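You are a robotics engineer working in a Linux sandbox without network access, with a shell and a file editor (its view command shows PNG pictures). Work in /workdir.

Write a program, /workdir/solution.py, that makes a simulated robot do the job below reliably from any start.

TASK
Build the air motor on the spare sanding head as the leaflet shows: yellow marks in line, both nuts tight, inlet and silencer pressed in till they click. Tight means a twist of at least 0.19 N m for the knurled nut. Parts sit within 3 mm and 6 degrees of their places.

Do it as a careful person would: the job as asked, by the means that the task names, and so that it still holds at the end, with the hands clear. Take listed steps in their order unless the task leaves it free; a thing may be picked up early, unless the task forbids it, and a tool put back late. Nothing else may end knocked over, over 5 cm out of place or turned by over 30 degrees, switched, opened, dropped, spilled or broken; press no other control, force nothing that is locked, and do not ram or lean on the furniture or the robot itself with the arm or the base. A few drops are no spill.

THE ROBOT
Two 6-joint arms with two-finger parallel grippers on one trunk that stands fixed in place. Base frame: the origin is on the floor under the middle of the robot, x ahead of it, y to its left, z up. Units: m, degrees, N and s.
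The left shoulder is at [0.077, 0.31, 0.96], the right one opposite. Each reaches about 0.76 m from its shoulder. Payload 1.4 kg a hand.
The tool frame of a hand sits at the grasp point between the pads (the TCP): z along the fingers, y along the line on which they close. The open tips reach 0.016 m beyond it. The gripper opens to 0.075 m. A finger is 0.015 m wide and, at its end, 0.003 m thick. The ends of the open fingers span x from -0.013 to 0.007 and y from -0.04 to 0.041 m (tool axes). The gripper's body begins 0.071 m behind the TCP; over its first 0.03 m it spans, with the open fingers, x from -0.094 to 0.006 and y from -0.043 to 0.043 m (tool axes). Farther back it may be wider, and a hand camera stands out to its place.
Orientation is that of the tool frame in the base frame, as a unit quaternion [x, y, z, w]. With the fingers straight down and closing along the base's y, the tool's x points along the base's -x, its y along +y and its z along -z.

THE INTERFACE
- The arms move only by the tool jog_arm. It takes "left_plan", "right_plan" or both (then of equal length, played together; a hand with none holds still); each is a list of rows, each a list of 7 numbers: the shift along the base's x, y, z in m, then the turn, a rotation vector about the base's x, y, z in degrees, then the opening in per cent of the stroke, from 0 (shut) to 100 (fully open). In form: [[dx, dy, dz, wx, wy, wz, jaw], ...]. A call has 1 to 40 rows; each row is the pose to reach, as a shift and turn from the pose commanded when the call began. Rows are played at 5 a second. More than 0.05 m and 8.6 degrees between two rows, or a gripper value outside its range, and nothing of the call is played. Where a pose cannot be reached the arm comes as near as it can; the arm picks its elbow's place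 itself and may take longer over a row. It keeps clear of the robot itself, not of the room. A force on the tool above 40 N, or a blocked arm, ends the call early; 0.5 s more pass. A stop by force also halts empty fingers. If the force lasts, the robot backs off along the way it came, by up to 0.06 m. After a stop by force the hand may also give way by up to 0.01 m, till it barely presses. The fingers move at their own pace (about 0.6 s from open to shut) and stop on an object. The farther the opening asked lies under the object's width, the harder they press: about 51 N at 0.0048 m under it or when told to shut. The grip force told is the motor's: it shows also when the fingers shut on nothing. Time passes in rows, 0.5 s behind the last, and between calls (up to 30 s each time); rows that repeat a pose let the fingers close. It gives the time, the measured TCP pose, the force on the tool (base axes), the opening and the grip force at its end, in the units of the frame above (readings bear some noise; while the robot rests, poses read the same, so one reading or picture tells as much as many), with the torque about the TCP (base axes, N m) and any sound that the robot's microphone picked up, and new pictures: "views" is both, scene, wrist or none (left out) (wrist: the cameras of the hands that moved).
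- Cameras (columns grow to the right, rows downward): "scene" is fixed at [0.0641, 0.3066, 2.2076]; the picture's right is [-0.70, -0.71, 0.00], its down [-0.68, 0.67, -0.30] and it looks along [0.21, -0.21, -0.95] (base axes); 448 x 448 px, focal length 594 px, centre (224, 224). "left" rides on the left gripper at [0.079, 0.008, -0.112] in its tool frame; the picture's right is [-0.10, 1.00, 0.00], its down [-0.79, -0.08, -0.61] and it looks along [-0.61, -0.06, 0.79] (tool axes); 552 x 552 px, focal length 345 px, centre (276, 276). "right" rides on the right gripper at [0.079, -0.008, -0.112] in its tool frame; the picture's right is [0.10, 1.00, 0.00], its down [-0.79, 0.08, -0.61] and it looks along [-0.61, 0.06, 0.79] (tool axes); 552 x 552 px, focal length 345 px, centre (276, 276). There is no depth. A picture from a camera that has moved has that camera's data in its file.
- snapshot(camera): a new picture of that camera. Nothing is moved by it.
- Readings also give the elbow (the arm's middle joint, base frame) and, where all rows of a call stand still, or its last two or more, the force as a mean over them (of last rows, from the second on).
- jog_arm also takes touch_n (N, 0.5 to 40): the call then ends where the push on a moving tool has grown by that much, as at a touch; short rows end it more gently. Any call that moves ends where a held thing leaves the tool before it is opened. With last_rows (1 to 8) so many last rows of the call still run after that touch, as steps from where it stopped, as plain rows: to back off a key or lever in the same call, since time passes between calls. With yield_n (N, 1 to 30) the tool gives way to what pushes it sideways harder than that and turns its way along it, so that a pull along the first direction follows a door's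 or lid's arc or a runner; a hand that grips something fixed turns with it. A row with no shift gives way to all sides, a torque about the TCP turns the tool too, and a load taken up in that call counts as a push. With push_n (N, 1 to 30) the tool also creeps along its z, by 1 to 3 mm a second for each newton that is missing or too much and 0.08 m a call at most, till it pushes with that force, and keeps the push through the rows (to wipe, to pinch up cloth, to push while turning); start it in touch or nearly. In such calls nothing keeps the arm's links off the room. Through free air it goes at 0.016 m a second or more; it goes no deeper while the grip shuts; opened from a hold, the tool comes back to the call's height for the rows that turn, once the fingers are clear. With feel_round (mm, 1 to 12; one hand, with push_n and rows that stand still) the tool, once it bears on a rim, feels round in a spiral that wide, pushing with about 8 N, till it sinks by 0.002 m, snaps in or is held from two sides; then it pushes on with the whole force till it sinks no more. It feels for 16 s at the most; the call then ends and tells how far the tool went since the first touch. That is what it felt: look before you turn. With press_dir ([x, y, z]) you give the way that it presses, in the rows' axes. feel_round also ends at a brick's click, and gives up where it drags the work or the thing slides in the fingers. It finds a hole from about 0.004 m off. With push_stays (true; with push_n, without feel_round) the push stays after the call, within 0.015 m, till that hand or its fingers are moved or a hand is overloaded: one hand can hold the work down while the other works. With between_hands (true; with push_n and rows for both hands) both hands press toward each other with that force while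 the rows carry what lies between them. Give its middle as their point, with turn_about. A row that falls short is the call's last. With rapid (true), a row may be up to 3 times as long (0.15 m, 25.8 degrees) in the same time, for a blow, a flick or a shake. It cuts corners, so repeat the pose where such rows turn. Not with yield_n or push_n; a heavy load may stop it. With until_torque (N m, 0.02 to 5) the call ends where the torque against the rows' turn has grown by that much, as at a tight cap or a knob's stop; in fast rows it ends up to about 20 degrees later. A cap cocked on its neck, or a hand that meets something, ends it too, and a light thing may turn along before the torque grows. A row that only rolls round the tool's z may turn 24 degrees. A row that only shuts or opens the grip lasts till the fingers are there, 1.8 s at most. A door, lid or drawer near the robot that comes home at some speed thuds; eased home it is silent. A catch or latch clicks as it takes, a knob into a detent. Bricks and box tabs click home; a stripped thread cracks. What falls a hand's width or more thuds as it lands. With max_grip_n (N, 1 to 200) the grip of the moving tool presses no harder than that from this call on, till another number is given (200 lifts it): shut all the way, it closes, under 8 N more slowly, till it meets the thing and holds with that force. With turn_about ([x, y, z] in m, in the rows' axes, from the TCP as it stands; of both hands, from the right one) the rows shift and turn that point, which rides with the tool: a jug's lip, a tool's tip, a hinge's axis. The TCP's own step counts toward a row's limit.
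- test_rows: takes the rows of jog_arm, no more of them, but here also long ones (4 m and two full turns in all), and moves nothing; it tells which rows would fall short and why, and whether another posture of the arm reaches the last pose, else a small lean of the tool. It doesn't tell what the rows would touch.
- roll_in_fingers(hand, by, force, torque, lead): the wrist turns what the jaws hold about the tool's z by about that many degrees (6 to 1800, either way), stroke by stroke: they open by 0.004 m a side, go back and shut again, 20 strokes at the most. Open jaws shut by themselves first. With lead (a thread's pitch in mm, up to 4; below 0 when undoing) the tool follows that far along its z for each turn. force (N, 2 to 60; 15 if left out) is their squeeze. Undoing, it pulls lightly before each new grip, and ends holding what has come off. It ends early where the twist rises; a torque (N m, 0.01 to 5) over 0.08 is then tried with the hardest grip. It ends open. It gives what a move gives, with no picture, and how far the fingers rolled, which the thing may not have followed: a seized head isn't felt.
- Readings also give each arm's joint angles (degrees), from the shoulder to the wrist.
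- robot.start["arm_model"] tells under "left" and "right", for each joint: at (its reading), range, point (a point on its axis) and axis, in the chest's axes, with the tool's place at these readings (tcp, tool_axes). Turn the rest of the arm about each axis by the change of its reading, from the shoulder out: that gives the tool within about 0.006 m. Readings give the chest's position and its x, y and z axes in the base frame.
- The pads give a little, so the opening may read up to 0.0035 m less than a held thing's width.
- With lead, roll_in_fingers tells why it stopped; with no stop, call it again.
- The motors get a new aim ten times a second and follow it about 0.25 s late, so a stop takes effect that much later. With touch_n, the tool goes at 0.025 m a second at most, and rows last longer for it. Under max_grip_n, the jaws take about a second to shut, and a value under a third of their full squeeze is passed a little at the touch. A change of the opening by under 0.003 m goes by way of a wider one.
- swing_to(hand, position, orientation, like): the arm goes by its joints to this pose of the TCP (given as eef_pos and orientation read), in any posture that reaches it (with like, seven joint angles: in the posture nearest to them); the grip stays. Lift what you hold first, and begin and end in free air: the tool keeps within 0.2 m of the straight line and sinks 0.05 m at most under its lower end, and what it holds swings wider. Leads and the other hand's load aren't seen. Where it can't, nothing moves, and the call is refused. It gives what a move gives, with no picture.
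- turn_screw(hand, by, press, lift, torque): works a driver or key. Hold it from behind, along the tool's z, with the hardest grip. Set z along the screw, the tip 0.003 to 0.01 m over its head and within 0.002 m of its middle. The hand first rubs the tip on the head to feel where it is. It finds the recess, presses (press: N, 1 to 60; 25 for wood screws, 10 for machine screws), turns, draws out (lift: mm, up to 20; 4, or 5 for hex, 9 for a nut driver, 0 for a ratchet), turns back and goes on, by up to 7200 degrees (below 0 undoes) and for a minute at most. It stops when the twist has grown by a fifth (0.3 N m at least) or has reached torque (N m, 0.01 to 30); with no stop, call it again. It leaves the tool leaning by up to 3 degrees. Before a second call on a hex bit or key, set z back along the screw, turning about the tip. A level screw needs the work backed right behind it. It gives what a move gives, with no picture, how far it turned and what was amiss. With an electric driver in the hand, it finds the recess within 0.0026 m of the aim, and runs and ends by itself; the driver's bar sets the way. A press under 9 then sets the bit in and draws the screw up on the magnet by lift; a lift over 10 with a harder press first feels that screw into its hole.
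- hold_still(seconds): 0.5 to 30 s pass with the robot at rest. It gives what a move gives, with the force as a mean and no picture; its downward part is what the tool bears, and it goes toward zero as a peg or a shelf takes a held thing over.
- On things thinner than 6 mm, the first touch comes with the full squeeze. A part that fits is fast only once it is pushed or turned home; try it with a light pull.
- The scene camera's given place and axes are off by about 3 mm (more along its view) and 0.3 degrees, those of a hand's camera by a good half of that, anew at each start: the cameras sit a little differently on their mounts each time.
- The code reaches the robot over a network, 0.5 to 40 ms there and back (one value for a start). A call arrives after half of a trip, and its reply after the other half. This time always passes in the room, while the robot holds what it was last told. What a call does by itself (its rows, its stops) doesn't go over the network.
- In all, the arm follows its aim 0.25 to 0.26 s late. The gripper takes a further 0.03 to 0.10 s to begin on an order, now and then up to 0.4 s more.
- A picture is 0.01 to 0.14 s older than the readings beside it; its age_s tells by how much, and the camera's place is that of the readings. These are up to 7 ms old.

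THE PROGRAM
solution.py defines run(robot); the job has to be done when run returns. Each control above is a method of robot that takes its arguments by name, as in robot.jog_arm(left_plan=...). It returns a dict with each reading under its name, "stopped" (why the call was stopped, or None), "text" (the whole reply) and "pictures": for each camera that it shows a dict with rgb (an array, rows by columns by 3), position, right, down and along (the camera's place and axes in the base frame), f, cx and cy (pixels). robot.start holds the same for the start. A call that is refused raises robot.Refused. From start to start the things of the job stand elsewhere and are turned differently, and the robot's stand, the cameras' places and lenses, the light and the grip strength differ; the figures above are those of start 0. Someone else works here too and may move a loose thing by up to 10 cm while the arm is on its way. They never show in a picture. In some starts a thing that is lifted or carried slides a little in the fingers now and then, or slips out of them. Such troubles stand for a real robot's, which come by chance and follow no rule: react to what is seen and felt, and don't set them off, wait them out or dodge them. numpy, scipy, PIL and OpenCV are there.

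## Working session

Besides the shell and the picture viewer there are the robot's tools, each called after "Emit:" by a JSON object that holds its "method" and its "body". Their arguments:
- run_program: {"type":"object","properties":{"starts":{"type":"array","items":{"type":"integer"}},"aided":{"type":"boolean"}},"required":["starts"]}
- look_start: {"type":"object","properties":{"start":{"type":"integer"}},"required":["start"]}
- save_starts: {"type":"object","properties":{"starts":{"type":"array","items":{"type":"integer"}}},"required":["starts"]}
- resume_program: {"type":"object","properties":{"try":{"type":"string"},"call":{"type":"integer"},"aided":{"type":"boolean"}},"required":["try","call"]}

Start 0 reads:
time_s: 0.0
left_eef_pos: [0.2687, 0.4529, 1.0192]
left_orientation: [-0.007, 1.0, 0.005, -0.006]
left_force: [0.6, -0.6, -0.2]
left_ft_torque: [0.02, -0.03, 0.01]
left_width: 0.0753
left_finger_force: 0.0
left_joint angles: [-30.8, 5.9, 0.0, 89.6, 84.8, 90.8, -30.0]
left_elbow: [0.0991, 0.3211, 1.2248]
right_eef_pos: [0.2564, -0.4687, 1.0226]
right_orientation: [0.007, 1.0, 0.0, 0.001]
right_force: [0.6, -0.1, -1.6]
right_ft_torque: [-0.02, 0.0, -0.02]
right_width: 0.0749
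right_finger_force: 0.1
right_joint angles: [-35.2, 5.4, 0.0, 89.3, 85.3, 89.9, -34.4]
right_elbow: [0.0984, -0.3259, 1.2226]
chest position: [-0.0001, -0.0, 0.9601]
chest axes: [[1.0, 0.0, 0.0], [0.0, 1.0, 0.0], [0.0, 0.0, 1.0]]
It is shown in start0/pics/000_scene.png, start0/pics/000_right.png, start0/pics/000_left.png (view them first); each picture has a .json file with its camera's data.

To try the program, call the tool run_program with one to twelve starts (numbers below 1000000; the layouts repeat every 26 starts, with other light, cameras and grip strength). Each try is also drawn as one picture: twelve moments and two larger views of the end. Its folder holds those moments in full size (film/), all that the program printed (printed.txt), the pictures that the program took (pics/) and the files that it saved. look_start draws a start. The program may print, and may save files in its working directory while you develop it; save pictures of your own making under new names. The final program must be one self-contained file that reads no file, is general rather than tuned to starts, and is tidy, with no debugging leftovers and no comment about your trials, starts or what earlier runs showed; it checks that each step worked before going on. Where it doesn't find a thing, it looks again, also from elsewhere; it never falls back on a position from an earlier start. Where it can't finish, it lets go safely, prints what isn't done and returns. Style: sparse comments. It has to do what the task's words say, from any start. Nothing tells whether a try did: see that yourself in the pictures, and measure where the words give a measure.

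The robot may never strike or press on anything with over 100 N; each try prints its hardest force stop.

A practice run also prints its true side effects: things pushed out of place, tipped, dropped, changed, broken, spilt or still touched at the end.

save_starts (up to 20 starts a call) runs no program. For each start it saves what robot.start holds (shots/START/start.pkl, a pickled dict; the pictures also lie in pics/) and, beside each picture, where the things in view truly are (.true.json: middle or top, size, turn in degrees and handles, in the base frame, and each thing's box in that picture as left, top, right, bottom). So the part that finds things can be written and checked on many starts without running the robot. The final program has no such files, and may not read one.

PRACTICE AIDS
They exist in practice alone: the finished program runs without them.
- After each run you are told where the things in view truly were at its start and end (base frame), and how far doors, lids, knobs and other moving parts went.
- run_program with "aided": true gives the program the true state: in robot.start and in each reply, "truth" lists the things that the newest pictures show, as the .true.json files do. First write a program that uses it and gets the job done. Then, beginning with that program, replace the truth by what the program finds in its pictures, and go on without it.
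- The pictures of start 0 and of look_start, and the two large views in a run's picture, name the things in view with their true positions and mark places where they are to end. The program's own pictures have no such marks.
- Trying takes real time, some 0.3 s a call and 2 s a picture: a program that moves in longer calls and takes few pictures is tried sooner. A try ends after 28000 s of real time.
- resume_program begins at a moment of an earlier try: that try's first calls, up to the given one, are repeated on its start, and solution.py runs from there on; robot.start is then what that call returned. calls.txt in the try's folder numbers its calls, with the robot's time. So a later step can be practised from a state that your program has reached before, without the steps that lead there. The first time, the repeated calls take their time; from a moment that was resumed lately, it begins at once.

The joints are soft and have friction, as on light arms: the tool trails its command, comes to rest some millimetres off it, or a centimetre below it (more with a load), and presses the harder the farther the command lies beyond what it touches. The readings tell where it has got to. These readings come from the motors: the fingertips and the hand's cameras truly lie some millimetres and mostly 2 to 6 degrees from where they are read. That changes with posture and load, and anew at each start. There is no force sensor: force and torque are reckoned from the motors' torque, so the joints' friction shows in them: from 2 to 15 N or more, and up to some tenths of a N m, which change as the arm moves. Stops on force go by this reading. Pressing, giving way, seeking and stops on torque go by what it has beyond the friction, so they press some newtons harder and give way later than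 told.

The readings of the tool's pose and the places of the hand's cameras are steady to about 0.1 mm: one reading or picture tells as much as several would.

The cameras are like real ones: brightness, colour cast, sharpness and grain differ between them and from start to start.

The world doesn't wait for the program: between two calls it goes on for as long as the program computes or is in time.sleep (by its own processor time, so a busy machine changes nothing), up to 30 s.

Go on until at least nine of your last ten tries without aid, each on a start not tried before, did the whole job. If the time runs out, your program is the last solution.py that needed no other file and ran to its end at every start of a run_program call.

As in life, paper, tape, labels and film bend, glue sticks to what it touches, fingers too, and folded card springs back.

```bash
cd /workdir; ls -laR . | head -50; cat start0/pics/*.json; nproc; free -g; python3 -c "import cv2, scipy, numpy; print(cv2.__version__, scipy.__version__, numpy.__version__)"
```

```text
.:
total 16
drwxr-xr-x  4 agent agent 4096 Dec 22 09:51 .
drwxr-xr-x 22 root  root  4096 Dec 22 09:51 ..
drwxr-xr-x  2 agent agent 4096 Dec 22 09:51 pics
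drwxr-xr-x  3 agent agent 4096 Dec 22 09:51 start0

./pics:
total 8
drwxr-xr-x 2 agent agent 4096 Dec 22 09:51 .
drwxr-xr-x 4 agent agent 4096 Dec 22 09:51 ..

./start0:
total 12
drwxr-xr-x 3 agent agent 4096 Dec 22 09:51 .
drwxr-xr-x 4 agent agent 4096 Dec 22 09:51 ..
drwxr-xr-x 2 agent agent 4096 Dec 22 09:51 pics

./start0/pics:
total 1024
drwxr-xr-x 2 agent agent   4096 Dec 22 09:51 .
drwxr-xr-x 3 agent agent   4096 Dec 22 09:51 ..
-rw-r--r-- 1 agent agent    199 Jan  1  1970 000_left.json
-rw-r--r-- 1 agent agent 346115 Jan  1  1970 000_left.png
-rw-r--r-- 1 agent agent    200 Jan  1  1970 000_right.json
-rw-r--r-- 1 agent agent 375092 Jan  1  1970 000_right.png
-rw-r--r-- 1 agent agent    199 Jan  1  1970 000_scene.json
-rw-r--r-- 1 agent agent 302370 Jan  1  1970 000_scene.png
{"position": [0.1917, 0.4575, 1.1333], "right": [0.0837, 0.9965, 0.0084], "down": [0.7944, -0.0717, 0.6032], "along": [0.6016, -0.0438, -0.7976], "f": 345.1, "cx": 276.0, "cy": 276.0, "age_s": 0.099}{"position": [0.1773, -0.4765, 1.1353], "right": [-0.0849, 0.9964, -0.0004], "down": [0.7865, 0.0673, 0.6139], "along": [0.6117, 0.0518, -0.7894], "f": 345.1, "cx": 276.0, "cy": 276.0, "age_s": 0.091}{"position": [0.0641, 0.3066, 2.2076], "right": [-0.7047, -0.7095, 0.0], "down": [-0.6773, 0.6728, -0.2976], "along": [0.2112, -0.2097, -0.9547], "f": 594.4, "cx": 224.0, "cy": 224.0, "age_s": 0.096}2
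               total        used        free      shared  buff/cache   available
Mem:               3           0           3           0           0           3
Swap:              0           0           0
4.12.0 1.16.1 2.3.5
```

View /workdir/start0/pics/000_scene.png

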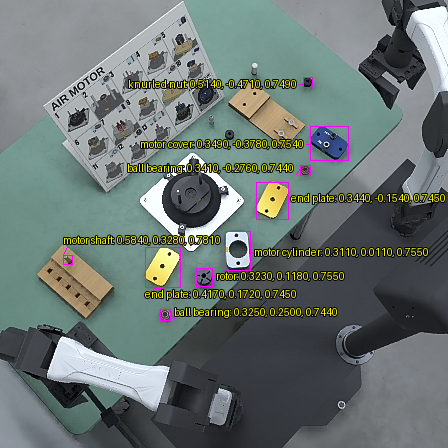

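View /workdir/start0/pics/000_right.png

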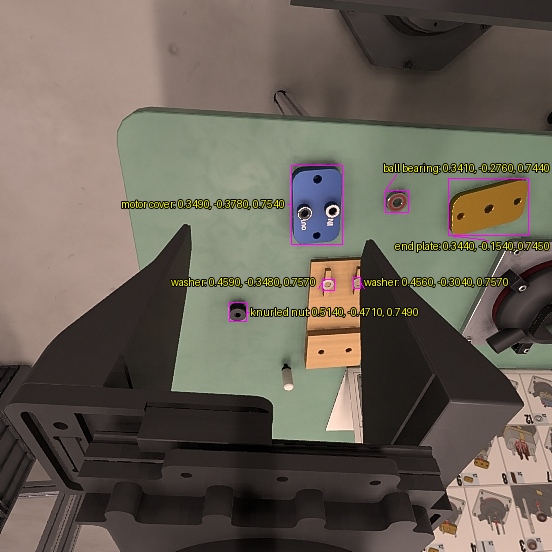

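View /workdir/start0/pics/000_left.png

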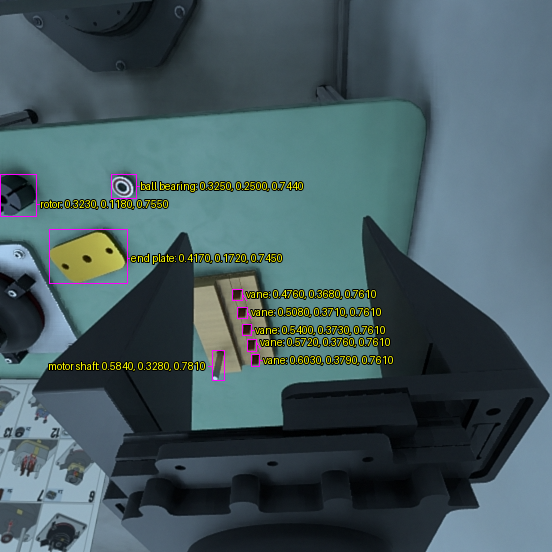

